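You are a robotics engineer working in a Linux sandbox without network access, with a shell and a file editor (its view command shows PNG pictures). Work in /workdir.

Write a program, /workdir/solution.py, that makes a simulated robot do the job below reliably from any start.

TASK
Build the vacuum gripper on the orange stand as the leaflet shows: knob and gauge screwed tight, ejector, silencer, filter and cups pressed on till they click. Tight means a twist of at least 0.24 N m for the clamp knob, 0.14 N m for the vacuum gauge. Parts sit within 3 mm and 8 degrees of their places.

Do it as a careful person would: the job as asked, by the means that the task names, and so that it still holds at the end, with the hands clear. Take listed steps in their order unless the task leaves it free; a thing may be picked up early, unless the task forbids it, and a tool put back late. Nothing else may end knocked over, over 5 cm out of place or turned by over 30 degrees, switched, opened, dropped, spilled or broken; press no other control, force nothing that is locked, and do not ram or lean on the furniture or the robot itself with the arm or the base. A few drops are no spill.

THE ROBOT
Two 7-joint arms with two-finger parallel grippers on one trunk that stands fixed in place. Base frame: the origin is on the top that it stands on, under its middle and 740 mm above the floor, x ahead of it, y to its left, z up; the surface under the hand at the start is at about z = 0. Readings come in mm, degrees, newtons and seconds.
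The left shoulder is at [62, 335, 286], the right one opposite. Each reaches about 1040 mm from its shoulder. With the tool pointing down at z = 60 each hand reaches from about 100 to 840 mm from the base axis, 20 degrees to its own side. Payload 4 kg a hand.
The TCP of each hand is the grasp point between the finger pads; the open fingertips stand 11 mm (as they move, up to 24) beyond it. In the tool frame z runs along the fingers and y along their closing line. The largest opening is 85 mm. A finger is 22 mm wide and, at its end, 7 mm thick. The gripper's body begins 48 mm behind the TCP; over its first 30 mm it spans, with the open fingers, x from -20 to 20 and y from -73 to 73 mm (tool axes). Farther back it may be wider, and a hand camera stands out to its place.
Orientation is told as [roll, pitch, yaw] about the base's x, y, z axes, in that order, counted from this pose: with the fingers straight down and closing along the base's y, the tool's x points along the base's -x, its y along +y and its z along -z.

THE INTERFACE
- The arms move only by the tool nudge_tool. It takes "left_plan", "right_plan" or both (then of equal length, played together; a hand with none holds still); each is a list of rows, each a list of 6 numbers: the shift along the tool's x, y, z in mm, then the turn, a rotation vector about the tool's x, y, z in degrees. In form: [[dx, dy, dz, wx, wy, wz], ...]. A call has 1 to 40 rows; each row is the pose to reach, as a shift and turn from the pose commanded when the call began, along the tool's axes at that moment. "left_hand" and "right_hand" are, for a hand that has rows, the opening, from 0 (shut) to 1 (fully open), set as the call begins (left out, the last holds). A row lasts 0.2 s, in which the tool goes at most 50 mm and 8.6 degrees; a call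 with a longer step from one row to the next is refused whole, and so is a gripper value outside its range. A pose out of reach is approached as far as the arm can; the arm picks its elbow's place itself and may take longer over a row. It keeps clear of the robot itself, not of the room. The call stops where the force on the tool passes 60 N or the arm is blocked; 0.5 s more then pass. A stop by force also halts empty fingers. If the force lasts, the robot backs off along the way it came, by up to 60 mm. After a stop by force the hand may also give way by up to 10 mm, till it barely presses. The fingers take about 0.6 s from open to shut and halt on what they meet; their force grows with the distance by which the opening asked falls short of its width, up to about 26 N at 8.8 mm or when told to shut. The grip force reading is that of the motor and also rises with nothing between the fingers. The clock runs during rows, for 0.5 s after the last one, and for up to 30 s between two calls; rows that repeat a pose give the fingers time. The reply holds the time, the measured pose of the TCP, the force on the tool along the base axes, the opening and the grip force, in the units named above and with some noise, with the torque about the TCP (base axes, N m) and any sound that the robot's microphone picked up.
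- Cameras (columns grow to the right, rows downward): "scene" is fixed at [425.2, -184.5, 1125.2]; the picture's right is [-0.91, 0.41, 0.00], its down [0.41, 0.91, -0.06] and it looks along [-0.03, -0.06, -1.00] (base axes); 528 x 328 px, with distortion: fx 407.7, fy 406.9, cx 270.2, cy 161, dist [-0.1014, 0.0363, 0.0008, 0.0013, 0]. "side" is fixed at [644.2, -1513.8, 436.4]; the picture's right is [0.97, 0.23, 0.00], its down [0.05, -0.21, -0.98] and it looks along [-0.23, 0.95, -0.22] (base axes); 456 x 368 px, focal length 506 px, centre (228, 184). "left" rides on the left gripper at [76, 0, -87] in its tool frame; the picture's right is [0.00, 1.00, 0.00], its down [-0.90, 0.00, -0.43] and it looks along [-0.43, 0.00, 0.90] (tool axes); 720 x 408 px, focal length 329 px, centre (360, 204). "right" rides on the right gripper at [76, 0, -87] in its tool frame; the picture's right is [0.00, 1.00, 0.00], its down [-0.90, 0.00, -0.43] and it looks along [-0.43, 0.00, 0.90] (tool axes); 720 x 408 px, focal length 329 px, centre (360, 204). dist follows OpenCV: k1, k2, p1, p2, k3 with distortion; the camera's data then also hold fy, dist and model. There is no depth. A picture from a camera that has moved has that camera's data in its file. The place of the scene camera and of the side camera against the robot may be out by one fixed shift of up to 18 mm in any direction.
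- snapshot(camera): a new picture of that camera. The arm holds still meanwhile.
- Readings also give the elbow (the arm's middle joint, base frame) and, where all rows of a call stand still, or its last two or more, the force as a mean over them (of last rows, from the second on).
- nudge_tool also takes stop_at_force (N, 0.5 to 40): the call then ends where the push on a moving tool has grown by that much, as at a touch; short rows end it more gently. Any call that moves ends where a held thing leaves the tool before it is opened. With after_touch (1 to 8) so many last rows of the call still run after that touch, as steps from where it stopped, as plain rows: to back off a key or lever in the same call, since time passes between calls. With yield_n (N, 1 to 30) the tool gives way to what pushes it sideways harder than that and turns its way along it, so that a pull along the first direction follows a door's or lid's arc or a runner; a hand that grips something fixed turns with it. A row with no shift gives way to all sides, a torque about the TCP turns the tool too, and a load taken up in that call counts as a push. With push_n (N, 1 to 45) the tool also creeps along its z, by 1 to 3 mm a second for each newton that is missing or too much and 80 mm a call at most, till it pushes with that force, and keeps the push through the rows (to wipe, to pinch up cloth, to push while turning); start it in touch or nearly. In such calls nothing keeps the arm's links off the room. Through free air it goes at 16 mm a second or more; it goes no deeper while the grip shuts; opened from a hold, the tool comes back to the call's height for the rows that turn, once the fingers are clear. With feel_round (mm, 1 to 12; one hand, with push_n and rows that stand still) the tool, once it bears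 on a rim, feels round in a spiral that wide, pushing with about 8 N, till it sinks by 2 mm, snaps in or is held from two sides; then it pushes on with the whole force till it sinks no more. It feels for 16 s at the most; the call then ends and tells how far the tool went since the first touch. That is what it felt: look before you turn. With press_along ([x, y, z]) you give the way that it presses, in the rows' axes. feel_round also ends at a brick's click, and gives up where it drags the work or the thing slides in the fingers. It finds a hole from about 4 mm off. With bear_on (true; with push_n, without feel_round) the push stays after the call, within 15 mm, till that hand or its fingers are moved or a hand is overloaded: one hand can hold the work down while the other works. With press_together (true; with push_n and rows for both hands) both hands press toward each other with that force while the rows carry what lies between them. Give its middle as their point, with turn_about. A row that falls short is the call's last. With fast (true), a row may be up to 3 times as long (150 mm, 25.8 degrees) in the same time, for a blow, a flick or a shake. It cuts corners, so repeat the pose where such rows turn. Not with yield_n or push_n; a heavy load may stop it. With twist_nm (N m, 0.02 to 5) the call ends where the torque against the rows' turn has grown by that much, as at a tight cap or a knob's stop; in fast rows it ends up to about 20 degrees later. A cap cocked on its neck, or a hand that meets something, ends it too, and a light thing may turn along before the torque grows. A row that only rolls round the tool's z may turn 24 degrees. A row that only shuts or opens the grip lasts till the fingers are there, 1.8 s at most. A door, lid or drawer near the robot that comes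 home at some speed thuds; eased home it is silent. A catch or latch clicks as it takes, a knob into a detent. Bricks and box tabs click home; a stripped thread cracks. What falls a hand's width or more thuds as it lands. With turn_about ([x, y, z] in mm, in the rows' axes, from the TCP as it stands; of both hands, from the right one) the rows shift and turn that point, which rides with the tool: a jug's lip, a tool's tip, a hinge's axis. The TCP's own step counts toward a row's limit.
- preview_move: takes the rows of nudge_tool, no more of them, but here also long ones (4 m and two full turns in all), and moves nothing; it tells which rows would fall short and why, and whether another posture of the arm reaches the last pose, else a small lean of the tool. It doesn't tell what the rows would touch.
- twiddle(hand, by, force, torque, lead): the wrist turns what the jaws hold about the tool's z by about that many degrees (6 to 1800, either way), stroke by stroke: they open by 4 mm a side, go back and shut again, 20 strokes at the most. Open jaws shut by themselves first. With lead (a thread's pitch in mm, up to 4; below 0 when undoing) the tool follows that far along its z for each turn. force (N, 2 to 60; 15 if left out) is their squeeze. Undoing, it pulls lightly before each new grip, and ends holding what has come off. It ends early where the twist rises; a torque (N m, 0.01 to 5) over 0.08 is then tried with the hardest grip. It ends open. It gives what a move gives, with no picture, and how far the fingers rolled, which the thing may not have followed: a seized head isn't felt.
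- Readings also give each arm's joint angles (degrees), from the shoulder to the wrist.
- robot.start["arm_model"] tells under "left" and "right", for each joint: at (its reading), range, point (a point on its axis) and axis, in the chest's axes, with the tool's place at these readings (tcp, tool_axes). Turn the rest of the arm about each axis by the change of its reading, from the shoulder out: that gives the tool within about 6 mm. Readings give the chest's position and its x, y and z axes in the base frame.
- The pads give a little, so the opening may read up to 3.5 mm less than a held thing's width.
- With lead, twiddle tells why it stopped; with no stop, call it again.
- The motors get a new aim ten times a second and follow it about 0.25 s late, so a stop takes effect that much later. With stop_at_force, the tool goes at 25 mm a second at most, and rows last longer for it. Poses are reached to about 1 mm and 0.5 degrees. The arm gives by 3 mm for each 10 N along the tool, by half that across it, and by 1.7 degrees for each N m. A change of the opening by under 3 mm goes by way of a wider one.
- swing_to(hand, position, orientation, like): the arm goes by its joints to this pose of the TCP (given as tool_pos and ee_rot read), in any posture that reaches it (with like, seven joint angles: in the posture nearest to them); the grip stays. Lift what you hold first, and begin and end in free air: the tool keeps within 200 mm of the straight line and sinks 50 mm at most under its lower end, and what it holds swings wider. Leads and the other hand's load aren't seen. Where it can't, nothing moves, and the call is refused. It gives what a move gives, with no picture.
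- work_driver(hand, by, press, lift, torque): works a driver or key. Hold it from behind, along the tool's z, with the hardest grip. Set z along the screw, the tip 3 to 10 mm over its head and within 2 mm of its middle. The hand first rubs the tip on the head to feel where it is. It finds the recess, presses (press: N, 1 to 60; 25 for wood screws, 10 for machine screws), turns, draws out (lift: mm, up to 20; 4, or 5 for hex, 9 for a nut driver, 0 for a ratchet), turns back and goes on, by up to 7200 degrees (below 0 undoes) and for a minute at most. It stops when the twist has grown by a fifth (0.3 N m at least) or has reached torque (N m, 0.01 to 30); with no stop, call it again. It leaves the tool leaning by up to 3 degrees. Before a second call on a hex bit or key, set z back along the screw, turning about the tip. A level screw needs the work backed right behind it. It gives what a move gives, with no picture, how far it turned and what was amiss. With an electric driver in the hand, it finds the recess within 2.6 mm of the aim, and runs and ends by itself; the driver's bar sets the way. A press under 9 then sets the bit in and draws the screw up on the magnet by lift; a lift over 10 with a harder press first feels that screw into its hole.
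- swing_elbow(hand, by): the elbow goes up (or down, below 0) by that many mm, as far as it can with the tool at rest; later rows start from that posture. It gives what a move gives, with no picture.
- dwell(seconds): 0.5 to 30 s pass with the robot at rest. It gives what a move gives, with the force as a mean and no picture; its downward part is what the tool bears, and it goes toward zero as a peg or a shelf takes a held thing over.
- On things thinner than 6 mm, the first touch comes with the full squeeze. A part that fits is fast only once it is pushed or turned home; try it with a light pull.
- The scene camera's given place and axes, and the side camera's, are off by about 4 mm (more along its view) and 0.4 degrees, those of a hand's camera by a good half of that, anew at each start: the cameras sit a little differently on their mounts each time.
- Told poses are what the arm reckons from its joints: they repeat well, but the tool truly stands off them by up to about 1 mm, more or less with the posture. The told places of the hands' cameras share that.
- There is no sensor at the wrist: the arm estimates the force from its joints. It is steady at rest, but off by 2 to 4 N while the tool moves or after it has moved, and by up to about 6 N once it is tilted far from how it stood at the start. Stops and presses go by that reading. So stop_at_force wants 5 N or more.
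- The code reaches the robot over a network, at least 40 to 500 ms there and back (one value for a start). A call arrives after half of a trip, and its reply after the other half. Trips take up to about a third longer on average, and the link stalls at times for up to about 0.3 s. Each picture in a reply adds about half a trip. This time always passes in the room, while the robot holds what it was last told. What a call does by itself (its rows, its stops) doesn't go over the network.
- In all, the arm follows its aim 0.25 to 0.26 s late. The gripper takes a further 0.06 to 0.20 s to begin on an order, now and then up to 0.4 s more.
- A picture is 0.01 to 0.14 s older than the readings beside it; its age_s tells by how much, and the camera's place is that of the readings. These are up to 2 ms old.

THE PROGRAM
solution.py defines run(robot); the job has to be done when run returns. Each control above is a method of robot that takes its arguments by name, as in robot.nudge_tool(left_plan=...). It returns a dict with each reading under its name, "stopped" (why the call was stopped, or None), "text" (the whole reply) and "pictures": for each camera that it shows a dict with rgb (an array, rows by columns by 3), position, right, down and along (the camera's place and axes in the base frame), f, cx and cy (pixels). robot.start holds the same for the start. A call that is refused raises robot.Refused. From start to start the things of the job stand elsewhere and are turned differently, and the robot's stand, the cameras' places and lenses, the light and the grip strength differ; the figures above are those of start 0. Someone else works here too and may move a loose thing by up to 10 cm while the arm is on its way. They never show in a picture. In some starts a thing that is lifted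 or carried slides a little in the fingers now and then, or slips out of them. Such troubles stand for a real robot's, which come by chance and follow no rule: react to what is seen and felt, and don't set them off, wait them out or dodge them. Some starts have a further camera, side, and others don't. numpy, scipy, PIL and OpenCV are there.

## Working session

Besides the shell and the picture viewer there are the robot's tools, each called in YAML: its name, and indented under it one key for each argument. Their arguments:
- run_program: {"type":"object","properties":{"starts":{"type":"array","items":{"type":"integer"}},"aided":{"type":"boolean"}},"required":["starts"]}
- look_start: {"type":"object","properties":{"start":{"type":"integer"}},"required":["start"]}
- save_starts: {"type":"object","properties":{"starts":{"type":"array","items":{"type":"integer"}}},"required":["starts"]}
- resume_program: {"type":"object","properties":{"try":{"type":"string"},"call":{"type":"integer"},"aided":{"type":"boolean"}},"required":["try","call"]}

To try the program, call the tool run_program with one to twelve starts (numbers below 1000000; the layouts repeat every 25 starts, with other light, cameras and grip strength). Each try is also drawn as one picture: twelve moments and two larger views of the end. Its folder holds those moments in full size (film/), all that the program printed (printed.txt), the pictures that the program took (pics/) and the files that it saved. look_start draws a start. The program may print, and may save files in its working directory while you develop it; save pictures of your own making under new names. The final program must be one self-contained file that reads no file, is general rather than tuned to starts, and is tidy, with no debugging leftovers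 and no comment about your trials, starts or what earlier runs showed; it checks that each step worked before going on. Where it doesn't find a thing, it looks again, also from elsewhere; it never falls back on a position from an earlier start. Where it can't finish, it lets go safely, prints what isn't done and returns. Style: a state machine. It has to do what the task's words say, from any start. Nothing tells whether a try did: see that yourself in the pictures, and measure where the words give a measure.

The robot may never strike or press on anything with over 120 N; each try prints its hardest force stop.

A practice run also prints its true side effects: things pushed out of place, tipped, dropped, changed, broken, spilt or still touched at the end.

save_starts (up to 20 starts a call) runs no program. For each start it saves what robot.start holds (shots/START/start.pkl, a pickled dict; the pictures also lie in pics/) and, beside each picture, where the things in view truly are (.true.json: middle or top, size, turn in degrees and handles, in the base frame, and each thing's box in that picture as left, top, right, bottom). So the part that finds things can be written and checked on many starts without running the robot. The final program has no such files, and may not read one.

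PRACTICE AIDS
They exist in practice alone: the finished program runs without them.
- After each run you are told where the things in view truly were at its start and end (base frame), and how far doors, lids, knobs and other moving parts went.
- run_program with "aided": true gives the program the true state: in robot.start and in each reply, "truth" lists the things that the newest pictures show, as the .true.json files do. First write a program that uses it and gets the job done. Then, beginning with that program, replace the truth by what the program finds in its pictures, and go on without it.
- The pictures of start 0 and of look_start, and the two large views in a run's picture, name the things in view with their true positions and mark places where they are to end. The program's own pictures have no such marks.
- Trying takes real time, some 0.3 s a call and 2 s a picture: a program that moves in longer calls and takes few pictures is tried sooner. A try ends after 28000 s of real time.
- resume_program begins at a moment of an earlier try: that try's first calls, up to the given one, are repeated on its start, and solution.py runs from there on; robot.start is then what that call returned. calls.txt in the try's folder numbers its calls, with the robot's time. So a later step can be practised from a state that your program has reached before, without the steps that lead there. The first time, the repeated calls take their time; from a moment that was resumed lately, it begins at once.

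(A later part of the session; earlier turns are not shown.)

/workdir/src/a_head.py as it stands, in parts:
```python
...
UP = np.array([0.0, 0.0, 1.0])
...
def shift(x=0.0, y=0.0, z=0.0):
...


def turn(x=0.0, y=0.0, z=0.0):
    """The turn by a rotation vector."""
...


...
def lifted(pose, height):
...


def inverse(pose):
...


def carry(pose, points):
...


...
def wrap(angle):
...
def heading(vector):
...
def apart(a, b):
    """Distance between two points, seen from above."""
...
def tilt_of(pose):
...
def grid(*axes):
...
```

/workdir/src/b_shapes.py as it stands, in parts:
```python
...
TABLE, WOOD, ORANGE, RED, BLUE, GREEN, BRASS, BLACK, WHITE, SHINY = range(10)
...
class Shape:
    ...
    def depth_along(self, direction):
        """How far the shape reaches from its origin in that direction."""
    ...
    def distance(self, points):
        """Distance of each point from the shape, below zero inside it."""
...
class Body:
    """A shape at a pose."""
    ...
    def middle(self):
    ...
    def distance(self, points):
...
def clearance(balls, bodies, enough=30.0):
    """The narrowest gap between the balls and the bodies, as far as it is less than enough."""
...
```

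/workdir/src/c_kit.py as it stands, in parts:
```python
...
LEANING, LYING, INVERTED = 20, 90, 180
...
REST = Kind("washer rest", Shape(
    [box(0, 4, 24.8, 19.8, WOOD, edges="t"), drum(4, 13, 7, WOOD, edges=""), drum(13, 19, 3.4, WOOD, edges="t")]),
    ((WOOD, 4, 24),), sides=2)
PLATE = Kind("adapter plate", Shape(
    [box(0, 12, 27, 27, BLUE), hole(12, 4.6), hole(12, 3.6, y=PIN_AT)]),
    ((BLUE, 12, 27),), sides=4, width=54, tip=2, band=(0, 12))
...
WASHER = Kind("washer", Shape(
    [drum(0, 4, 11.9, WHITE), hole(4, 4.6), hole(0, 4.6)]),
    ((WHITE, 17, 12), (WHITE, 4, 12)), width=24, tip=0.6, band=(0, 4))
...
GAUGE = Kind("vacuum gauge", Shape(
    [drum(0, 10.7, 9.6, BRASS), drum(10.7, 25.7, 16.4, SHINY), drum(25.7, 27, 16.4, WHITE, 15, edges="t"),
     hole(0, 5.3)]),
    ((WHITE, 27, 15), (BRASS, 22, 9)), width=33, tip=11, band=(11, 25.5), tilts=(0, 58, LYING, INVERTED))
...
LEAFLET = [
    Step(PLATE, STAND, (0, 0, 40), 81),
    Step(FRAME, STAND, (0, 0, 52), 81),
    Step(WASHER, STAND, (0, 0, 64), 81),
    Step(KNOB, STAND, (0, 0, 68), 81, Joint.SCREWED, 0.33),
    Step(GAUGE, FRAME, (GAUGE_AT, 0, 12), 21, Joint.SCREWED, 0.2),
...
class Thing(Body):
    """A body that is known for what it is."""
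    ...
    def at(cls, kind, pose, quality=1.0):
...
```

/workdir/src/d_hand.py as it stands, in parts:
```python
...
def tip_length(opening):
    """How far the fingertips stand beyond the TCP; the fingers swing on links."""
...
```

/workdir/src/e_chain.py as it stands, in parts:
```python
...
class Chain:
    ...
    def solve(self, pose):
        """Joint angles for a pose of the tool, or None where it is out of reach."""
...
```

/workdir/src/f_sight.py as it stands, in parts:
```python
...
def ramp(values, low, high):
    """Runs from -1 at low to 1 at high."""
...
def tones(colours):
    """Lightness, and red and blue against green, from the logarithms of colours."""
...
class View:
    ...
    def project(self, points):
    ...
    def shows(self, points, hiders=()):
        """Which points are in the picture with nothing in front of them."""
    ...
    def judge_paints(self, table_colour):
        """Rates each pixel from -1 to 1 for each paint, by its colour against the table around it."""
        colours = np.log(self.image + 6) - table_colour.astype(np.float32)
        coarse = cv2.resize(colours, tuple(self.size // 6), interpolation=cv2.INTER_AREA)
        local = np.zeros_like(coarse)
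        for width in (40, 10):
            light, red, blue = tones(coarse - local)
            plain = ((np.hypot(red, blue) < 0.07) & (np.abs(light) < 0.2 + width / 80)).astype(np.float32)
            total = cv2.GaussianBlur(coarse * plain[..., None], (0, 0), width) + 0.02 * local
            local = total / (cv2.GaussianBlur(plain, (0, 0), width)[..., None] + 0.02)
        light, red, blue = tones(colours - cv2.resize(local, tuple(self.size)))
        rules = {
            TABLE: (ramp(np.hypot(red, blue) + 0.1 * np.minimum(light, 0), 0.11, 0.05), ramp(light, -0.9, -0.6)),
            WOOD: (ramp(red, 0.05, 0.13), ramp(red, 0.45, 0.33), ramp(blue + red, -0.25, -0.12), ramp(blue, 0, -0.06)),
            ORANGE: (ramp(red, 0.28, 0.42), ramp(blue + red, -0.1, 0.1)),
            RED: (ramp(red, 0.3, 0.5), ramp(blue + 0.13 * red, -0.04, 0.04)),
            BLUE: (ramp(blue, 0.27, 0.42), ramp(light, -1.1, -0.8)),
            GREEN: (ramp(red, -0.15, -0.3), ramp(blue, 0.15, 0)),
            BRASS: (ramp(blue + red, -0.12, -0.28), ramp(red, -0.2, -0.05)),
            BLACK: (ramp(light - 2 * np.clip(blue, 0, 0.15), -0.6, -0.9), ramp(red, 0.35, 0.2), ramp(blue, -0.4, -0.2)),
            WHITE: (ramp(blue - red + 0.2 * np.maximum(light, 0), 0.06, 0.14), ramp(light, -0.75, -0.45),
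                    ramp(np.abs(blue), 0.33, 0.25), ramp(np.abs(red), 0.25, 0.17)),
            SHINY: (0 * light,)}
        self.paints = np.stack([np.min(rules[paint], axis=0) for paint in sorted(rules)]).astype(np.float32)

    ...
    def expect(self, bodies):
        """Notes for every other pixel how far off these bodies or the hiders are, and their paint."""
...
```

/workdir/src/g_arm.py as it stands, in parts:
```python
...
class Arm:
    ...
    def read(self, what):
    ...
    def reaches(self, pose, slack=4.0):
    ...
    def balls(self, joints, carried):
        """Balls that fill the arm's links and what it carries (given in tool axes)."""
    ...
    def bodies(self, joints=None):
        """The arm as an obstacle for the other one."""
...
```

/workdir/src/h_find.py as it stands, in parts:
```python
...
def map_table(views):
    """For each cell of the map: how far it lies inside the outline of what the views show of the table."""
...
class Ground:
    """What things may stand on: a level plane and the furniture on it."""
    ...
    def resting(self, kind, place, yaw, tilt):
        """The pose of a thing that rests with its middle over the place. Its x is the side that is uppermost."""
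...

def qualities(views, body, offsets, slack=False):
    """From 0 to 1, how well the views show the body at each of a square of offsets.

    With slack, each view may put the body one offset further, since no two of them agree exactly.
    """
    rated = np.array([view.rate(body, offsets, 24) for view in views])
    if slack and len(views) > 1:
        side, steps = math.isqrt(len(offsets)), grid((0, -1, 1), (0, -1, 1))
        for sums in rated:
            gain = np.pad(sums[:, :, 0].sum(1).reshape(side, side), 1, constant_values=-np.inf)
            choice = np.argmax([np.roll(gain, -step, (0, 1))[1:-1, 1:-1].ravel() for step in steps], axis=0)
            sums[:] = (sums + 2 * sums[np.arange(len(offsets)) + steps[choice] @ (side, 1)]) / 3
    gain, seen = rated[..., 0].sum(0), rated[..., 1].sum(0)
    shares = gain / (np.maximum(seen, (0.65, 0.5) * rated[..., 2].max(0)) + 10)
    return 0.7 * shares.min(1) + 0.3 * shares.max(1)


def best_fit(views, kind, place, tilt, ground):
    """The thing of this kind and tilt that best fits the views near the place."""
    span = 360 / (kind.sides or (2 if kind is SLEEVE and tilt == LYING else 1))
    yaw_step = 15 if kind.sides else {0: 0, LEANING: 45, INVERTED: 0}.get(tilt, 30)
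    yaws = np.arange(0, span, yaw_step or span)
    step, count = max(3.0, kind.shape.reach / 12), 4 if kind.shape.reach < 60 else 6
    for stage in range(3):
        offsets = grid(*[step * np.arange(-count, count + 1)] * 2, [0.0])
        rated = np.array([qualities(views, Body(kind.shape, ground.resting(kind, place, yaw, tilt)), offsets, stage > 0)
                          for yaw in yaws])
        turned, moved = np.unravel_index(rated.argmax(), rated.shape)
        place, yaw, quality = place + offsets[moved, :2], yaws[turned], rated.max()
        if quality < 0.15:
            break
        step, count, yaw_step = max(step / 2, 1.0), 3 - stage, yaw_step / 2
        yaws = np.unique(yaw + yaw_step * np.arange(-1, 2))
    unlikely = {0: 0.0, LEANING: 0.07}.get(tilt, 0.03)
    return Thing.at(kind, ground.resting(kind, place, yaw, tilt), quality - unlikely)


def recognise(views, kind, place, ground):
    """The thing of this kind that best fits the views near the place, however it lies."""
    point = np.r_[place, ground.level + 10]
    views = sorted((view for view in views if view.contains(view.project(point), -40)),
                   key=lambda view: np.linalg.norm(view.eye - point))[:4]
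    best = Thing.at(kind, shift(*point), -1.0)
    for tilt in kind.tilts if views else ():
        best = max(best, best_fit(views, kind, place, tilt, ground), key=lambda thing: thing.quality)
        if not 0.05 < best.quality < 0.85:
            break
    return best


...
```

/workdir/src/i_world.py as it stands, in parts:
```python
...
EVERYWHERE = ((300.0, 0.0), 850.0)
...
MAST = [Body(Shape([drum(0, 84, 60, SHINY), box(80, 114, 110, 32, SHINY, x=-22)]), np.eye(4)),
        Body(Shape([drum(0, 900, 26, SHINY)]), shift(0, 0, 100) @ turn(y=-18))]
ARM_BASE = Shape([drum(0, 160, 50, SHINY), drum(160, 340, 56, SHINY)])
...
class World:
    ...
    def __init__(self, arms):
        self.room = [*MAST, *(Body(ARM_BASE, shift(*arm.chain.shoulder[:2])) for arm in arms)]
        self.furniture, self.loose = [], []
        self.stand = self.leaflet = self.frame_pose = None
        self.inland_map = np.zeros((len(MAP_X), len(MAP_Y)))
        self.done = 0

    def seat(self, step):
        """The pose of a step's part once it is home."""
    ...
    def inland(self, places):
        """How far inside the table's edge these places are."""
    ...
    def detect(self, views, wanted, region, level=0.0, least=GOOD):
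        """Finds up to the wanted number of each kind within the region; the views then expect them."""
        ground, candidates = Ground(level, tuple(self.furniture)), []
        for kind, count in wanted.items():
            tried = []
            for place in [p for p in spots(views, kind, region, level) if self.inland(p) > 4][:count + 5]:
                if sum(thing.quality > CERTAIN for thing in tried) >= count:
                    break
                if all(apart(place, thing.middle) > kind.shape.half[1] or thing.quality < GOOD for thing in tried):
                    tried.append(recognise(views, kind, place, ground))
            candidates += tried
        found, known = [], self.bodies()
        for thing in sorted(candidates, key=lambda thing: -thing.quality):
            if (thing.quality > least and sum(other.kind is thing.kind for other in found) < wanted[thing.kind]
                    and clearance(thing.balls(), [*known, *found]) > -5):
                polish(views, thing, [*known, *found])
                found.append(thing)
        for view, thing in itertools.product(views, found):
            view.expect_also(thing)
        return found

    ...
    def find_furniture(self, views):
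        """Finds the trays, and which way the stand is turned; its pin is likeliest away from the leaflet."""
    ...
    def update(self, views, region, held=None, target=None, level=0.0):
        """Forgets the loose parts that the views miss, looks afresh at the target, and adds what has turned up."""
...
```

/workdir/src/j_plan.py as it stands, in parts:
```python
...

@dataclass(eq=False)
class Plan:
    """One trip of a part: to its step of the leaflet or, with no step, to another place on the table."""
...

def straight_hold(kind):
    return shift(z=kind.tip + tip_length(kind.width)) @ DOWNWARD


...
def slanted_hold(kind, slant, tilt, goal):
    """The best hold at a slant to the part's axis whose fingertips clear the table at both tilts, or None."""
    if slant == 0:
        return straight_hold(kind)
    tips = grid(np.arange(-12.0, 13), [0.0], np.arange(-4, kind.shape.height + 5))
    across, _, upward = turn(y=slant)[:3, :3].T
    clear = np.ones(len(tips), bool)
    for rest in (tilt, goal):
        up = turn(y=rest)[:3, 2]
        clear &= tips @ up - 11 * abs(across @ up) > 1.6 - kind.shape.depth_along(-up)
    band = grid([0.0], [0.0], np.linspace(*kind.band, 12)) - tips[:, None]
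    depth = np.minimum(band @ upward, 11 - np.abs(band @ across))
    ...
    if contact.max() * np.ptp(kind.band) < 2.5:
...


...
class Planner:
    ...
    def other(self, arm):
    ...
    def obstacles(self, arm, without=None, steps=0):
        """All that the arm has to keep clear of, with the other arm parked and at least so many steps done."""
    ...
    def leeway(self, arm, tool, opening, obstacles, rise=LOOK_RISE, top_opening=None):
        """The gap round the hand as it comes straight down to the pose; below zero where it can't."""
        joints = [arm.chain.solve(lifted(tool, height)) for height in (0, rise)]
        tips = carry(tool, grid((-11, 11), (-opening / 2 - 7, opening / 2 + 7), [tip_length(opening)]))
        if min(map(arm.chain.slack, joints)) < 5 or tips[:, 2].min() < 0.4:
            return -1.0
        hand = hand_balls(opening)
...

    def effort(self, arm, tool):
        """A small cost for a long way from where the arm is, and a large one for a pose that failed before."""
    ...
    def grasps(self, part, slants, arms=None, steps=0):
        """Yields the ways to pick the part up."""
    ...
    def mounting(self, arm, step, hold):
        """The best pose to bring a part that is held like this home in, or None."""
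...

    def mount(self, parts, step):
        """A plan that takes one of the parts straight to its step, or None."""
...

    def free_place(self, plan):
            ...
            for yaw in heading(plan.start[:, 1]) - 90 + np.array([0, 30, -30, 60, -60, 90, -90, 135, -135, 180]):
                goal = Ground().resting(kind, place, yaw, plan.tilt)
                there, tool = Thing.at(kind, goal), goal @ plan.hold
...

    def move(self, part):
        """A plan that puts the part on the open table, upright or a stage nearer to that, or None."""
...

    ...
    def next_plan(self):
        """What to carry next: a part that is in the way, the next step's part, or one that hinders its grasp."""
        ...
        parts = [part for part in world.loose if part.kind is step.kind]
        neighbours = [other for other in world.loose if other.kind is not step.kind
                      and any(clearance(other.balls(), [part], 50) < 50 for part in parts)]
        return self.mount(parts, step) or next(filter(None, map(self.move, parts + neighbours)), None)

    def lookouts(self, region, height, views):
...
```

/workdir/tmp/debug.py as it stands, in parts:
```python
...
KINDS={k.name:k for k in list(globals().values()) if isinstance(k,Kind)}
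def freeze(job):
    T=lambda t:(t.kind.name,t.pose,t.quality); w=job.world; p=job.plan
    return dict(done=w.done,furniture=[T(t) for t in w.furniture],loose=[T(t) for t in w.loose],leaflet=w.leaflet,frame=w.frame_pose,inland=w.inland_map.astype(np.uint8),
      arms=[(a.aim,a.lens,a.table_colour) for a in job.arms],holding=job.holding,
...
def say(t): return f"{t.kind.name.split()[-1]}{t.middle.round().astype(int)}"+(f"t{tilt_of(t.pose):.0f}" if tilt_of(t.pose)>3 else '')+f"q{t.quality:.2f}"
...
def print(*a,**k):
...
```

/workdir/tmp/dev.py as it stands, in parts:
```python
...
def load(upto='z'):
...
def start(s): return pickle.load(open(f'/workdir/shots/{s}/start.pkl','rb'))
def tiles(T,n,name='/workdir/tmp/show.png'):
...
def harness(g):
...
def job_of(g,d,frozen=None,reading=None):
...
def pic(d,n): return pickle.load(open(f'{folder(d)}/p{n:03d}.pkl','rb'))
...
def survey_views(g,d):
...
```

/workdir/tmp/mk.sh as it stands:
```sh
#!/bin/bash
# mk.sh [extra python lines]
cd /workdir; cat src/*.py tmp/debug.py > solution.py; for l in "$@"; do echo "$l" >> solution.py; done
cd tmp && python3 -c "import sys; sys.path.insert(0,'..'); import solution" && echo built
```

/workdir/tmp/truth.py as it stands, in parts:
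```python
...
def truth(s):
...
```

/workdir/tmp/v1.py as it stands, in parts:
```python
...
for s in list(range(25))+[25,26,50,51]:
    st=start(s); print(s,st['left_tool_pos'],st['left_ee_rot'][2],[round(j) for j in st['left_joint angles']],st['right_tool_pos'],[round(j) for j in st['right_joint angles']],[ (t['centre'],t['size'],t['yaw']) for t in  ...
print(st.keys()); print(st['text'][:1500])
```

View /workdir/tmp/show.png

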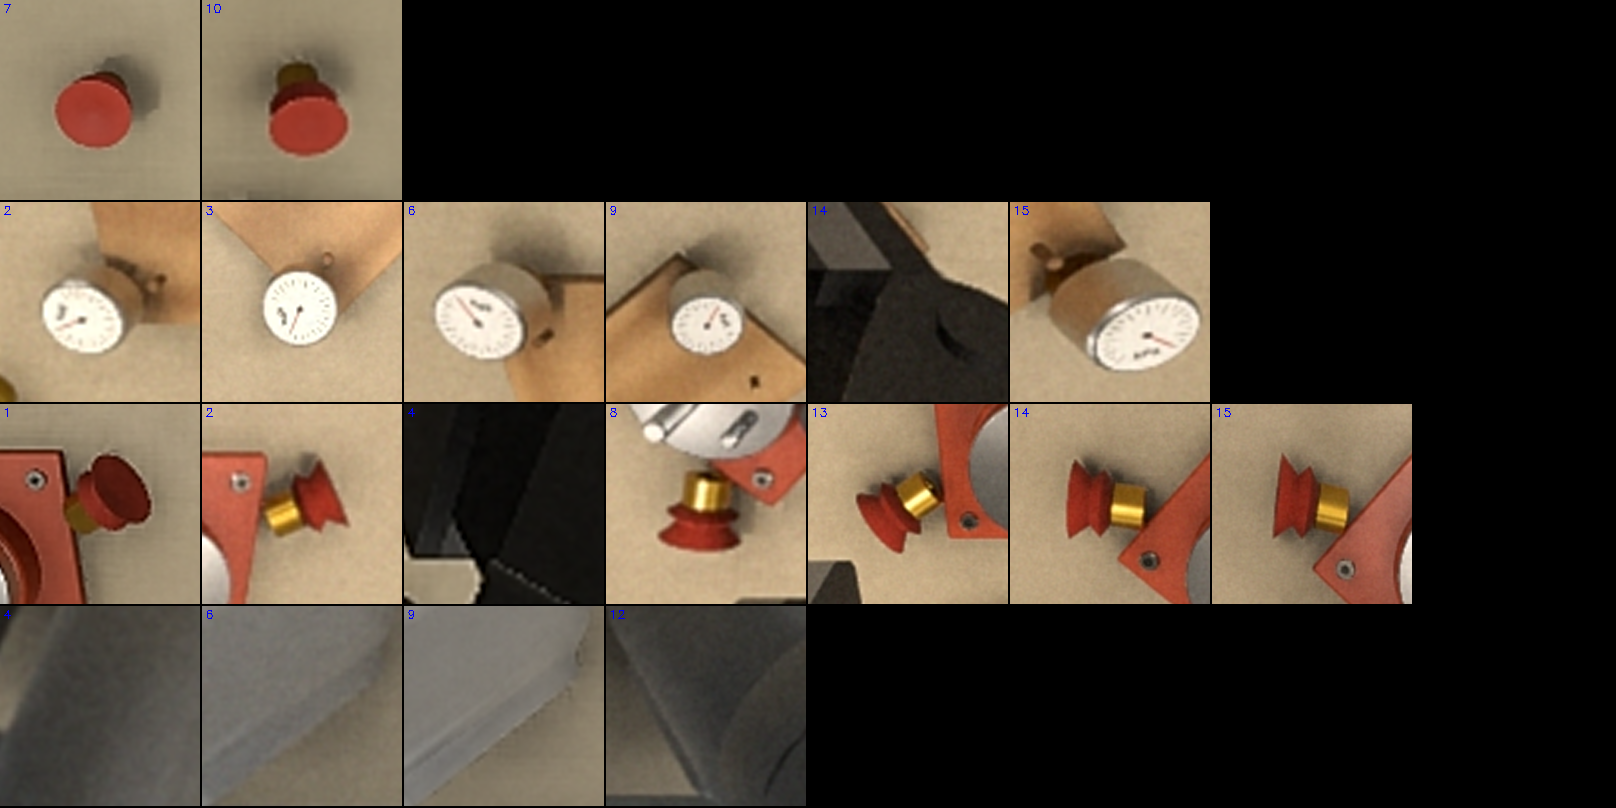

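```bash
cd /workdir && cat > tmp/t_dbg.py <<'E'
from dev import *
exec(load('k')); g=globals(); harness(g); np.set_printoptions(suppress=True,precision=2,linewidth=200)
for d,P in (('014_start202',(133,-427,27)),('014_start202',(398,-306,27)),('014_start205',(328,-30,22)),('014_start205',(234,-274,27)),('014_start201',(231,-623,27))):
    job,V=survey_views(g,d); w=job.world
    for i,v in enumerate(V):
        for nm,Q in (('cup',np.array([P],float)),('stand',carry(w.stand.pose,[(42,0,8)]))):
          if v.shows(Q)[0] and (nm=='cup' or i<2):
            c,r=v.project(Q[0]).round().astype(int); a=job.arms[v.hand=='right']
            print(d[-3:],nm,i+1,v.hand[0],v.rgb[r,c],np.array(tones(np.log(v.image[r,c]+6)-a.table_colour)),v.paints[[TABLE,WOOD,ORANGE,RED],r,c],end=' | ')
    print()
job,V=survey_views(g,'014_start205'); w=job.world; w.loose=[]; w.expect(V)
t=recognise(V,GAUGE,np.array([414.,-443]),Ground(0,tuple(w.furniture))); print([round(clearance(t.balls(),[b]),1) for b in w.bodies()])
E
python3 tmp/t_dbg.py
```

```text
202 stand 1 l [104 103  99] [-0.25 -0.08  0.15] [-1. -1. -1. -1.] | 202 stand 2 r [158  85  69] [-0.17  0.5   0.01] [-1. -1.  1.  1.] | 202 cup 7 r [161  65  52] [-0.33  0.77 -0.  ] [-1. -1.  1.  1.] | 202 cup 10 r [157  58  44] [-0.42  0.85 -0.04] [-1. -1.  1.  1.] | 
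202 cup 1 l [177  71  58] [-0.37  0.77 -0.  ] [-1. -1.  1.  1.] | 202 stand 1 l [104 103  99] [-0.25 -0.08  0.15] [-1. -1. -1. -1.] | 202 cup 2 r [165  70  56] [-0.28  0.73 -0.  ] [-1. -1.  1.  1.] | 202 stand 2 r [158  85  69] [-0.17  0.5   0.01] [-1. -1.  1.  1.] | 202 cup 7 r [172  69  55] [-0.26  0.77 -0.  ] [-1. -1.  1.  1.] | 202 cup 13 l [169  71  59] [-0.37  0.73  0.02] [-1. -1.  1.  1.] | 202 cup 14 l [183  77  63] [-0.29  0.73  0.01] [-1. -1.  1.  1.] | 202 cup 15 l [173  71  58] [-0.37  0.75  0.  ] [-1. -1.  1.  1.] | 
205 cup 1 l [108  36  24] [-0.9   0.81 -0.13] [-1.   -1.    1.   -0.78] | 205 stand 1 l [132 129 123] [-0.04 -0.08  0.15] [-1. -1. -1. -1.] | 205 cup 2 r [143  63  41] [-0.67  0.57 -0.12] [-1.   -1.    1.   -0.99] | 205 stand 2 r [207 108  79] [-0.28  0.51 -0.06] [-1.   -1.    1.   -0.01] | 205 cup 8 r [119  42  27] [-0.98  0.77 -0.14] [-1.   -1.    1.   -0.89] | 205 cup 13 r [111  29  13] [-1.26  1.01 -0.3 ] [-1. -1.  1. -1.] | 205 cup 14 r [134  44  30] [-1.03  0.94 -0.12] [-1.   -1.    1.    0.29] | 205 cup 15 r [119  34  20] [-1.18  0.99 -0.19] [-1. -1.  1. -1.] | 
205 cup 1 l [156  69  58] [-0.43  0.68  0.04] [-1. -1.  1.  1.] | 205 stand 1 l [132 129 123] [-0.04 -0.08  0.15] [-1. -1. -1. -1.] | 205 cup 2 r [198  86  69] [-0.42  0.69  0.02] [-1. -1.  1.  1.] | 205 stand 2 r [207 108  79] [-0.28  0.51 -0.06] [-1.   -1.    1.   -0.01] | 205 cup 5 l [159  64  52] [-0.46  0.75  0.01] [-1. -1.  1.  1.] | 205 cup 6 r [197  78  58] [-0.47  0.75 -0.05] [-1. -1.  1.  1.] | 205 cup 8 r [190  76  58] [-0.51  0.75 -0.02] [-1. -1.  1.  1.] | 205 cup 12 r [186  76  60] [-0.5   0.72  0.  ] [-1. -1.  1.  1.] | 205 cup 14 r [184  74  58] [-0.54  0.75 -0.01] [-1. -1.  1.  1.] | 205 cup 15 r [171  71  57] [-0.57  0.7   0.02] [-1. -1.  1.  1.] | 
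201 stand 1 l [82 85 85] [-0.38 -0.08  0.17] [-1. -1. -1. -1.] | 201 stand 2 r [172 100  86] [-0.24  0.48  0.01] [-1.   -1.    1.    0.74] | 201 cup 3 r [149  64  54] [-0.57  0.76  0.  ] [-1. -1.  1.  1.] | 201 cup 4 r [143  60  52] [-0.61  0.78  0.02] [-1. -1.  1.  1.] | 201 cup 7 r [186  85  75] [-0.31  0.71  0.04] [-1. -1.  1.  1.] | 201 cup 12 r [153  65  56] [-0.55  0.77  0.02] [-1. -1.  1.  1.] | 
[30.0, 30.0, 30.0, 30.0, 30.0, 30.0, 30.0, 30.0, -0.8, 30.0, 30.0]
```

```bash
cd /workdir && python3 - <<'E'
p='src/f_sight.py'; s=open(p).read()
s=s.replace("""            ORANGE: (ramp(red, 0.28, 0.42), ramp(blue + red, -0.1, 0.1)),
            RED: (ramp(red, 0.3, 0.5), ramp(blue + 0.13 * red, -0.04, 0.04)),
""","""            ORANGE: (ramp(red, 0.28, 0.42), ramp(blue + red, -0.1, 0.1), 0.4 + 0.6 * ramp(blue + red, 0.72, 0.58)),
            RED: (ramp(red, 0.3, 0.5), ramp(blue + red, 0.1, 0.3), 0.5 + 0.5 * ramp(blue + red, 0.45, 0.62)),
""")
open(p,'w').write(s)
p='src/h_find.py'; s=open(p).read()
s=s.replace("""    shares = gain / (np.maximum(seen, (0.65, 0.5) * rated[..., 2].max(0)) + 10)
""","""    whole = rated[rated[:, :, 0, 1].max(1).argmax(), ..., 2]
    shares = gain / (np.maximum(seen, (0.65, 0.5) * whole) + 10)
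""")
open(p,'w').write(s)
p='src/i_world.py'; s=open(p).read()
s=s.replace("""                    and clearance(thing.balls(), [*known, *found]) > -5):""","""                    and clearance(thing.balls(), [*known, *found]) > -5 and clearance(thing.balls(), self.trunk) > 12):""")
s=s.replace("""        self.room = [*MAST, *(Body(ARM_BASE, shift(*arm.chain.shoulder[:2])) for arm in arms)]
""","""        self.trunk = [*MAST, *(Body(ARM_BASE, shift(*arm.chain.shoulder[:2])) for arm in arms)]
        self.room = list(self.trunk)
""")
open(p,'w').write(s)
E
cat > tmp/t_survey.py <<'E'
from dev import *
from truth import truth
from multiprocessing import Pool
exec(load('k')); g=globals(); harness(g); np.set_printoptions(suppress=True,precision=1); cv2.setNumThreads(1)
def one(d):
    s=int(d.split('start')[1]); job,V=survey_views(g,d); w=job.world; t0=time.process_time()
    w.loose=[]; w.furniture=w.furniture[:1]; w.find_furniture(V); w.update(V,EVERYWHERE)
    T=[t for t in truth(s%25) if t['name'] in KINDS]; out=[]; used=set(); E=[];Q=[]
    for x in w.loose:
        n,p,q=x.kind.name,x.pose,x.quality; t=min((t for t in T if t['name']==n),key=lambda t:apart(t['centre'],x.middle)); e=np.linalg.norm(t['centre']-x.middle)
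        if e<20: used.add(id(t)); E.append(e);Q.append(q)
        bad=e>4 or abs(tilt_of(p)-t['tilt'])>8 or x.kind.sides and abs(wrap(heading(p[:,0])-t['yaw']))>3
        if bad: out.append(f"{n.split()[-1]}{x.middle.round()} q{q:.2f} e{e:.1f} t{tilt_of(p):.0f}/{t['tilt']}"+(f" y{wrap(heading(p[:,0])-t['yaw']):.0f}" if x.kind.sides else ''))
    return ' '.join(map(str,(s,f'cpu {time.process_time()-t0:.0f} furn',[round(float(t.quality),2) for t in w.furniture],f'med e {np.median(E):.1f} minq {min(Q):.2f}','; '.join(out),'MISSING' if len(used)<len(T) else '',[(t['name'],t['centre']) for t in T if id(t) not in used] or '')))
D=[d for run in sys.argv[1:] for d in sorted(glob.glob(f'/workdir/runs/{run}*')) if glob.glob(d+'/s*_choose.pkl') and os.path.exists(d+'/p001.pkl') and pic(d,1)['state']=='survey']
with Pool(2) as P:
    for r in P.imap(one,D): print(r,flush=True)
E
OMP_NUM_THREADS=1 python3 tmp/t_survey.py 014
```

```text
201 cpu 17 furn [0.78, 0.95, 0.77, 0.72] med e 1.7 minq 0.72 silencer[-86. 275.  12.] q0.51 e948.6 t0/0  
202 cpu 17 furn [0.86, 0.94, 0.78, 0.72] med e 0.6 minq 0.62 gauge[ 80. -52.  15.] q0.63 e371.9 t58/180 MISSING [('gripper frame', [166.0, -2.0, 29.0]), ('stem sleeve', [396.0, -137.0, 18.0])]
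205 cpu 19 furn [0.84, 0.91, 0.82, 0.71] med e 0.9 minq 0.61  MISSING [('vacuum gauge', [414.0, -443.0, 23.0])]
209 cpu 18 furn [0.91, 0.93, 0.82] med e 1.0 minq 0.70  MISSING [('washer', [210.0, -291.0, 15.0])]
```

```bash
cd /workdir && sed -i 's/inland=w.inland_map.astype(np.uint8)/inland=np.minimum(w.inland_map,255).astype(np.uint8)/' tmp/debug.py && python3 - <<'E'
p='src/i_world.py'; s=open(p).read()
s=s.replace("""and clearance(thing.balls(), self.trunk) > 12):""","""
                    and (thing.kind.sides or clearance(thing.balls(), self.trunk) > 12)):""").replace("> -5 \n","> -5\n")
open(p,'w').write(s)
p='tmp/t_survey.py'; s=open(p).read()
s=s.replace("w.loose=[]; w.furniture=w.furniture[:1];","w.loose=[]; w.furniture=w.furniture[:1]; w.expect(V); w.inland_map=map_table(V);")
open(p,'w').write(s)
E
cat > tmp/t_dbg.py <<'E'
from dev import *
exec(load('k')); g=globals(); harness(g); np.set_printoptions(suppress=True,precision=2,linewidth=200)
job,V=survey_views(g,'014_start205'); w=job.world; w.loose=[]; w.expect(V)
_r=recognise
def recognise(v,k,p,gr):
    t=_r(v,k,p,gr); print(p,say(t),end='; '); return t
w.update(V,EVERYWHERE)
E
python3 tmp/t_dbg.py
```

```text
[ 180. -145.] plate[ 178 -147    6]q0.79; [228. 161.] frame[223 239  29]q0.87; [222. 191.] washer[210 206   2]q0.25; [ 255. -184.] washer[ 255 -186   15]q0.83; [ 369. -214.] washer[ 366 -223    2]q0.02; [273. 149.] washer[276 152   2]q0.27; [177. 326.] washer[178 324   2]q0.29; [219. 323.] washer[208 332   2]q0.23; [129. -46.] knob[128 -46   8]q0.86; [435.   5.] knob[432   5  16]t90q0.62; [249. -76.] knob[252 -76  16]t90q0.63; [195. -55.] knob[192 -55  16]t90q0.67; [ 312. -121.] knob[ 312 -119   24]t90q0.46; [522. 233.] knob[512 234   8]t180q0.48; [ 102. -208.] knob[  96 -212   16]t90q0.28; [330.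 -43.] gauge[324 -36  16]t90q0.61; [ 414. -445.] gauge[ 416 -446   14]q0.52; [ 471. -514.] gauge[ 471 -511   14]t180q0.67; [ 261. -181.] gauge[ 260 -182   18]q0.20; [ 372. -211.] gauge[ 369 -208   14]q-0.09; [-36. 404.] gauge[-38 414  16]t90q0.30; [  30. -364.] gauge[  31 -354   16]t90q0.32; [ 468. -511.] ejector[ 470 -512   17]q0.83; [327. -43.] ejector[324 -40  17]q0.40; [ 246. -259.] ejector[ 234 -274   11]t90q0.19; [ 255. -448.] ejector[ 243 -460   17]q0.00; [ 477. -208.] ejector[ 486 -220   17]q0.11; [ 261. -475.] ejector[ 249 -469   17]q0.01; [ 411. -427.] ejector[ 411 -439   26]q0.05; [ 372. -214.] silencer[ 370 -214   12]q0.80; [  9. 317.] silencer[ 21 306  12]q0.41; [237. 224.] silencer[226 229   8]t90q0.25; [ 672. -652.] silencer[ 672 -652   12]q0.44; [-12. 347.] silencer[-18 360   8]t90q0.43; [ 264. -181.] silencer[ 256 -186   12]t90q0.54; [ -3. 332.] silencer[ 11 316  12]q0.36; [  96. -214.] filter[  94 -215   16]q0.85; [435.   2.] sleeve[434   2  18]q0.77; [252. -76.] sleeve[252 -78  18]q0.81; [195. -55.] sleeve[194 -55  18]q0.82; [129. -46.] sleeve[119 -46   9]t90q0.42; [ 309. -121.] sleeve[ 314 -118   26]q0.61; [-42. -73.] sleeve[-33 -70  18]q0.13; [648. 539.] sleeve[660 538  18]q0.25; [552. 539.] sleeve[558 539   9]t90q0.21; [528. 212.] sleeve[519 203   9]t90q0.10; [618. 539.] sleeve[608 540   9]t90q0.19; [ 234. -274.] cup[ 234 -274   14]q0.79; [ 243. -469.] cup[ 240 -469   14]q0.77; [ 486. -223.] cup[ 486 -223   14]q0.80; [318. -31.] cup[322 -34  13]t75q0.77; [507.  77.] cup[512  76  14]q0.38; [507. -40.] cup[514 -44  14]q0.15; [513. -88.] cup[518 -95  14]q0.22; [ 510. -133.] cup[ 519 -133   14]q-0.01; 
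```

```bash
cd /workdir && python3 - <<'E'
p='src/h_find.py'; s=open(p).read()
a=s.index("@dataclass\nclass Ground"); b=s.index("def qualities")
s=s[:a]+'''def resting(kind, place, yaw, tilt, level=0.0):
    """The pose of a thing that rests with its middle over the place. Its x is the side that is uppermost."""
    pose = turn(z=yaw) @ turn(y=-tilt)
    middle = carry(pose, kind.shape.middle)
    return shift(place[0] - middle[0], place[1] - middle[1], level + kind.shape.depth_along(-pose[2, :3])) @ pose


@dataclass
class Ground:
    """What things may stand on: a level plane and the furniture on it."""
    level: float
    furniture: list

    def levels(self, kind, place, doubt):
        """The heights that a thing may stand on, whose place is known to within the doubt."""
        levels = {self.level}
        for support in self.furniture if kind.width and not self.level else ():
            x, y, _ = carry(inverse(support.pose), (*place[:2], 0))
            base, post = support.shape.solids[:2]
            outside = max(abs(x) - base.a, abs(y) - base.b)
            if support.kind is REST and kind is WASHER and math.hypot(x, y) < 8 + doubt:
                return {post.z1}
            if outside < -doubt:
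                return {base.z1}
            if outside < doubt:
                levels.add(base.z1)
        return levels


'''+s[b:]
s=s.replace("def best_fit(views, kind, place, tilt, ground):","def best_fit(views, kind, place, tilt, level):")
s=s.replace("ground.resting(kind, place, yaw, tilt)), offsets, stage > 0)","resting(kind, place, yaw, tilt, level)), offsets, stage > 0)")
s=s.replace("""    unlikely = {0: 0.0, LEANING: 0.07}.get(tilt, 0.03)
    return Thing.at(kind, ground.resting(kind, place, yaw, tilt), quality - unlikely)
""","""    return Thing.at(kind, resting(kind, place, yaw, tilt, level), quality)
""")
s=s.replace("""        best = max(best, best_fit(views, kind, place, tilt, ground), key=lambda thing: thing.quality)
""","""        for level in ground.levels(kind, place, 14):
            thing = best_fit(views, kind, place, tilt, level)
            thing.quality -= {0: 0.0, LEANING: 0.07}.get(tilt, 0.03)
            thing.quality -= 0.1 * (level not in ground.levels(kind, thing.middle, 3))
            thing.quality -= 0.04 * max(-2 - clearance(thing.balls(), ground.furniture), 0)
            best = max(best, thing, key=lambda thing: thing.quality)
""")
open(p,'w').write(s)
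p='src/i_world.py'; s=open(p).read()
s=s.replace("Ground(level, tuple(self.furniture))","Ground(level, self.furniture)")
open(p,'w').write(s)
p='src/j_plan.py'; s=open(p).read()
s=s.replace("Ground().resting(kind, place, yaw, plan.tilt)","resting(kind, place, yaw, plan.tilt)")
open(p,'w').write(s)
E
OMP_NUM_THREADS=1 python3 tmp/t_survey.py 014
```

```text
201 cpu 16 furn [0.78, 0.95, 0.77, 0.72] med e 1.7 minq 0.66 silencer[-86. 275.  12.] q0.51 e948.6 t0/0  
202 cpu 17 furn [0.86, 0.94, 0.78, 0.72] med e 0.6 minq 0.62   
205 cpu 18 furn [0.84, 0.91, 0.82, 0.71] med e 1.0 minq 0.61   
209 cpu 16 furn [0.91, 0.93, 0.82, 0.69] med e 0.9 minq 0.68   
```

```bash
cd /workdir && cat > tmp/t_plan.py <<'E'
from dev import *
from multiprocessing import Pool
exec(load('k')); g=globals(); harness(g); np.set_printoptions(suppress=True,precision=0); cv2.setNumThreads(1)
def one(d):
    s=int(d.split('start')[1]); f=sorted(glob.glob(d+'/s*_choose.pkl'))[0]; job=job_of(g,d,pickle.load(open(f,'rb'))['job']); w=job.world; P=job.planner
    if os.environ.get('RE'):
        job,V=survey_views(g,d); w=job.world; P=job.planner; w.loose=[]; w.expect(V); w.inland_map=map_table(V); w.update(V,EVERYWHERE)
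    job.link.reading=dict(job.link.reading); out=[]; t0=time.process_time(); worst=0
    def put(a,p): a.aim=p; job.link.reading[a.name+'_joint angles']=a.chain.solve(p)
    for a in job.arms: put(a,P.parking[a])
    for _ in range(40):
        if w.done==16: break
        t=time.process_time(); p=P.next_plan(); worst=max(worst,time.process_time()-t)
        if p is None: out.append(f'STUCK at {LEAFLET[w.done].kind.name} '+' '.join(say(t) for t in w.loose if t.kind is LEAFLET[w.done].kind)); break
        put(P.other(p.arm),P.parking[P.other(p.arm)]); put(p.arm,lifted(p.goal@p.hold,60)); w.loose.remove(p.part)
        tag=p.arm.name[0].upper()+p.part.kind.name.split()[-1][:4]+('' if p.opening>p.part.kind.width+8 else '!')
        if p.step: w.done+=1; out.append(tag)
        else: w.loose.append(Thing.at(p.part.kind,p.goal,0.8)); out.append(f'({tag}{180-tilt_of(p.hold):.0f})')
    return f"{s} cpu {time.process_time()-t0:.0f}/{worst:.0f} "+' '.join(out)
D=[d for run in sys.argv[1:] for d in sorted(glob.glob(f'/workdir/runs/{run}*')) if glob.glob(d+'/s*_choose.pkl')]
with Pool(2) as PP:
    for r in PP.imap(one,D): print(r,flush=True)
E
RE=1 OMP_NUM_THREADS=1 python3 tmp/t_plan.py 014
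```

```text
201 cpu 40/2 (Lcup0) (Lslee0) (Lcup0) (Rplat0) (Rplat0) (Rplat0) (Rplat0) (Rplat0) (Rplat0) (Rplat0) (Rplat0) (Rplat0) (Rplat0) (Rplat0) (Rplat0) (Rplat0) (Rplat0) (Rplat0) (Rplat0) (Rplat0) (Rplat0) (Rplat0) (Rplat0) (Rplat0) (Rplat0) (Rplat0) (Rplat0) (Rplat0) (Rplat0) (Rplat0) (Rplat0) (Rplat0) (Rplat0) (Rplat0) (Rplat0) (Rplat0) (Rplat0) (Rplat0) (Rplat0) (Rplat0)
202 cpu 5/1 (Rgaug140) (Lcup0) (Lcup0) Lplat Rfram STUCK at washer washer[ 237 -379   16]q0.73
205 cpu 11/2 (Rsile0) (Lslee0) (Rcup40) Lplat Rfram Lwash Lknob Rgaug Rejec Rsile (Lfilt15) Lfilt Lslee Rslee Lslee Lslee Lcup Lcup Lcup (Rcup15) Lcup
209 cpu 10/1 (Lsile0) (Lcup0) (Lejec130) (Rslee0) Rplat Rfram Lwash Lknob (Rgaug15) Lgaug (Rejec50) Rejec Lsile (Rfilt50) Rfilt Rslee Rslee Lslee Lslee Lcup Rcup Rcup Rcup
```

```bash
cd /workdir && cat > tmp/t_dbg.py <<'E'
from dev import *
exec(load('k')); g=globals(); harness(g); np.set_printoptions(suppress=True,precision=1,linewidth=200)
job,V=survey_views(g,'014_start201'); w=job.world; P=job.planner
print(w.stand.pose[:3,3],heading(w.stand.pose[:,0]),w.leaflet[:3,3])
step=LEAFLET[0]; a=job.arms[1]
for y in (0,90,180,270):
    tool=lifted(w.seat(step)@turn(z=y)@straight_hold(PLATE),2)
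    for a in job.arms:
        print(y,a.name,a.chain.solve(tool),[(getattr(o,'kind',None) and o.kind.name,round(P.leeway(a,tool,64,[o],50),1)) for o in P.obstacles(a) if P.leeway(a,tool,64,[o],50)<5][:4])
tiles([V[1].rgb,V[-1].rgb],2)
E
python3 tmp/t_dbg.py
```

```text
[ 300.7 -251.1   -0.3] -89.98239580705835 [ 449.2 -181.3    0. ]
0 left [  67.4   56.4    0.    61.2    0.    62.4 -157.4] []
0 right [ 17.9  22.6  -0.  140.4   0.   16.9  72.1] [(None, -1.0), (None, -1.0), (None, -1.0), (None, -1.0)]
90 left [ 67.4  56.4   0.   61.2  -0.   62.4 112.6] []
90 right [ 17.9  22.6  -0.  140.4  -0.   16.9 162.1] [(None, -1.0), (None, -1.0), (None, -1.0), (None, -1.0)]
180 left [67.4 56.4  0.  61.2 -0.  62.4 22.6] []
180 right [  17.9   22.6   -0.   140.4   -0.    16.9 -107.9] [(None, -1.0), (None, -1.0), (None, -1.0), (None, -1.0)]
270 left [ 67.4  56.4   0.   61.2   0.   62.4 -67.4] []
270 right [ 17.9  22.6  -0.  140.4   0.   16.9 -17.9] [(None, -1.0), (None, -1.0), (None, -1.0), (None, -1.0)]
```

View /workdir/tmp/show.png

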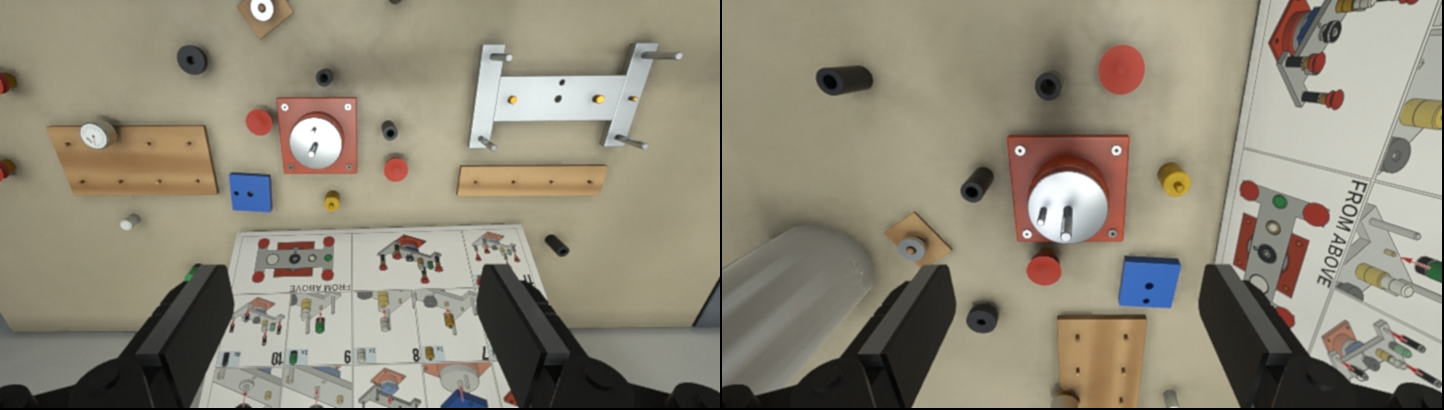

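```bash
cd /workdir && python3 - <<'E'
p='src/j_plan.py'; s=open(p).read()
s=s.replace("""        clear &= tips @ up - 11 * abs(across @ up) > 1.6 - kind.shape.depth_along(-up)
""","""        clear &= tips @ up - 11 * abs(across @ up) > (-3 if kind is WASHER else 1.6) - kind.shape.depth_along(-up)
""")
s=s.replace("""        tips = carry(tool, grid((-11, 11), (-opening / 2 - 7, opening / 2 + 7), [tip_length(opening)]))
        if min(map(arm.chain.slack, joints)) < 5 or tips[:, 2].min() < 0.4:
""","""        if min(map(arm.chain.slack, joints)) < 5 or tip_height(tool, opening) < 0.4:
""")
s=s.replace("""def straight_hold(kind):""","""def tip_height(tool, opening):
    return carry(tool, grid((-11, 11), (-opening / 2 - 7, opening / 2 + 7), [tip_length(opening)]))[:, 2].min()


def straight_hold(kind):""")
a=s.index("    def mount(self"); b=s.index("    def move(self")
s=s[:a]+'''    def mount(self, parts, step, steps=0, arms=None):
        """Yields the plans that take one of the parts straight to its step, best first."""
        plans = [plan for part in parts if tilt_of(part.pose) < 45 for plan in self.grasps(part, [0], arms, steps)]
        goals = {}
        for plan in sorted(plans, key=lambda plan: plan.cost):
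            key = plan.arm, plan.hold.tobytes()
            if key not in goals:
                goals[key] = self.mounting(plan.arm, step, plan.hold)
            if goals[key] is not None:
                yield replace(plan, goal=goals[key], step=step)

    def free_place(self, plan):
        """A pose on the open table to put the plan's part in, from which it can go on, or None."""
        kind, world, steps = plan.part.kind, self.world, len(LEAFLET)
        obstacles = self.obstacles(plan.arm, plan.part, steps)
        places = grid(np.arange(110.0, 600, 20), np.arange(-600.0, 600, 20), [25.0])
        free = np.min([body.distance(places + height * UP) for body in obstacles for height in (-20, 30)], axis=0)
        free = np.minimum(free - kind.shape.half[:2].min(), world.inland(places) - 90)
        costs = np.linalg.norm(places - plan.part.middle, axis=1) + np.linalg.norm(places - world.stand.middle, axis=1)
        costs -= 5 * np.minimum(free, 60)
        step = next(step for step in LEAFLET[world.done:] if step.kind is kind)
        mounters = [arm for arm in self.arms if kind.sides or self.mounting(arm, step, straight_hold(kind)) is not None]
        for place in places[free > 24][np.argsort(costs[free > 24])][:200]:
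            for yaw in heading(plan.start[:, 1]) - 90 + np.array([0, 30, -30, 60, -60, 90, -90, 135, -135, 180]):
                goal = resting(kind, place, yaw, plan.tilt)
                there = Thing.at(kind, goal)
                goal = lifted(goal, max(0.5 - tip_height(goal @ plan.hold, kind.width), 0))
                tool = goal @ plan.hold
                if (self.leeway(plan.arm, tool, plan.opening, obstacles) > 5 and self.effort(plan.arm, tool) < 12
                        and clearance(there.balls(), obstacles) > 18):
                    onward = (self.grasps(there, [40, 50], None, steps) if plan.tilt
                              else self.mount([there], step, steps, mounters))
                    if any(later.opening > kind.width + 8 and later.arm.reaches(later.grasp, 12) for later in onward):
                        return goal
                    if not plan.tilt and not kind.sides:
                        break
        return None

'''+s[b:]
s=s.replace("""        neighbours = [other for other in world.loose if other.kind is not step.kind
                      and any(clearance(other.balls(), [part], 50) < 50 for part in parts)]
        return self.mount(parts, step) or next(filter(None, map(self.move, parts + neighbours)), None)
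""","""        crowded = [*parts, Thing.at(step.kind, world.seat(step))] if parts else []
        neighbours = [other for other in world.loose if other not in parts and clearance(other.balls(), crowded, 50) < 50]
        return next(itertools.chain(self.mount(parts, step), filter(None, map(self.move, parts + neighbours))), None)
""")
open(p,'w').write(s)
E
RE=1 OMP_NUM_THREADS=1 python3 tmp/t_plan.py 014
```

```text
201 cpu 16/5 (Lcup0) (Lslee0) (Lcup0) (Rplat0) Lplat Lfram (Lwash30) Lwash (Rknob30) Lknob Rgaug Rejec Rsile Rfilt Rslee Lslee Lslee Lslee Rcup Lcup Rcup Rcup
202 cpu 11/1 (Rgaug140) (Lcup0) (Lcup0) Lplat Rfram (Rwash40) Lwash Rknob (Rgaug50) Rgaug Rejec Rsile Rfilt Rslee Lslee Lslee Lslee Rcup Lcup Rcup (Rcup40) Lcup
205 cpu 13/2 (Rsile0) (Lslee0) (Rcup40) Lplat Rfram Lwash Lknob Rgaug Rejec Rsile (Lfilt15) Lfilt Lslee Rslee Lslee Lslee Lcup Lcup Lcup (Rcup15) Lcup
209 cpu 13/2 (Lsile0) (Lcup0) (Lejec130) (Rslee0) Rplat Rfram Lwash Lknob (Rgaug15) Lgaug (Rejec50) Rejec Lsile (Rfilt50) Rfilt Rslee Rslee Lslee Lslee Lcup Rcup Rcup Rcup
```

```bash
cd /workdir && tmp/mk.sh
```

```text
built
```

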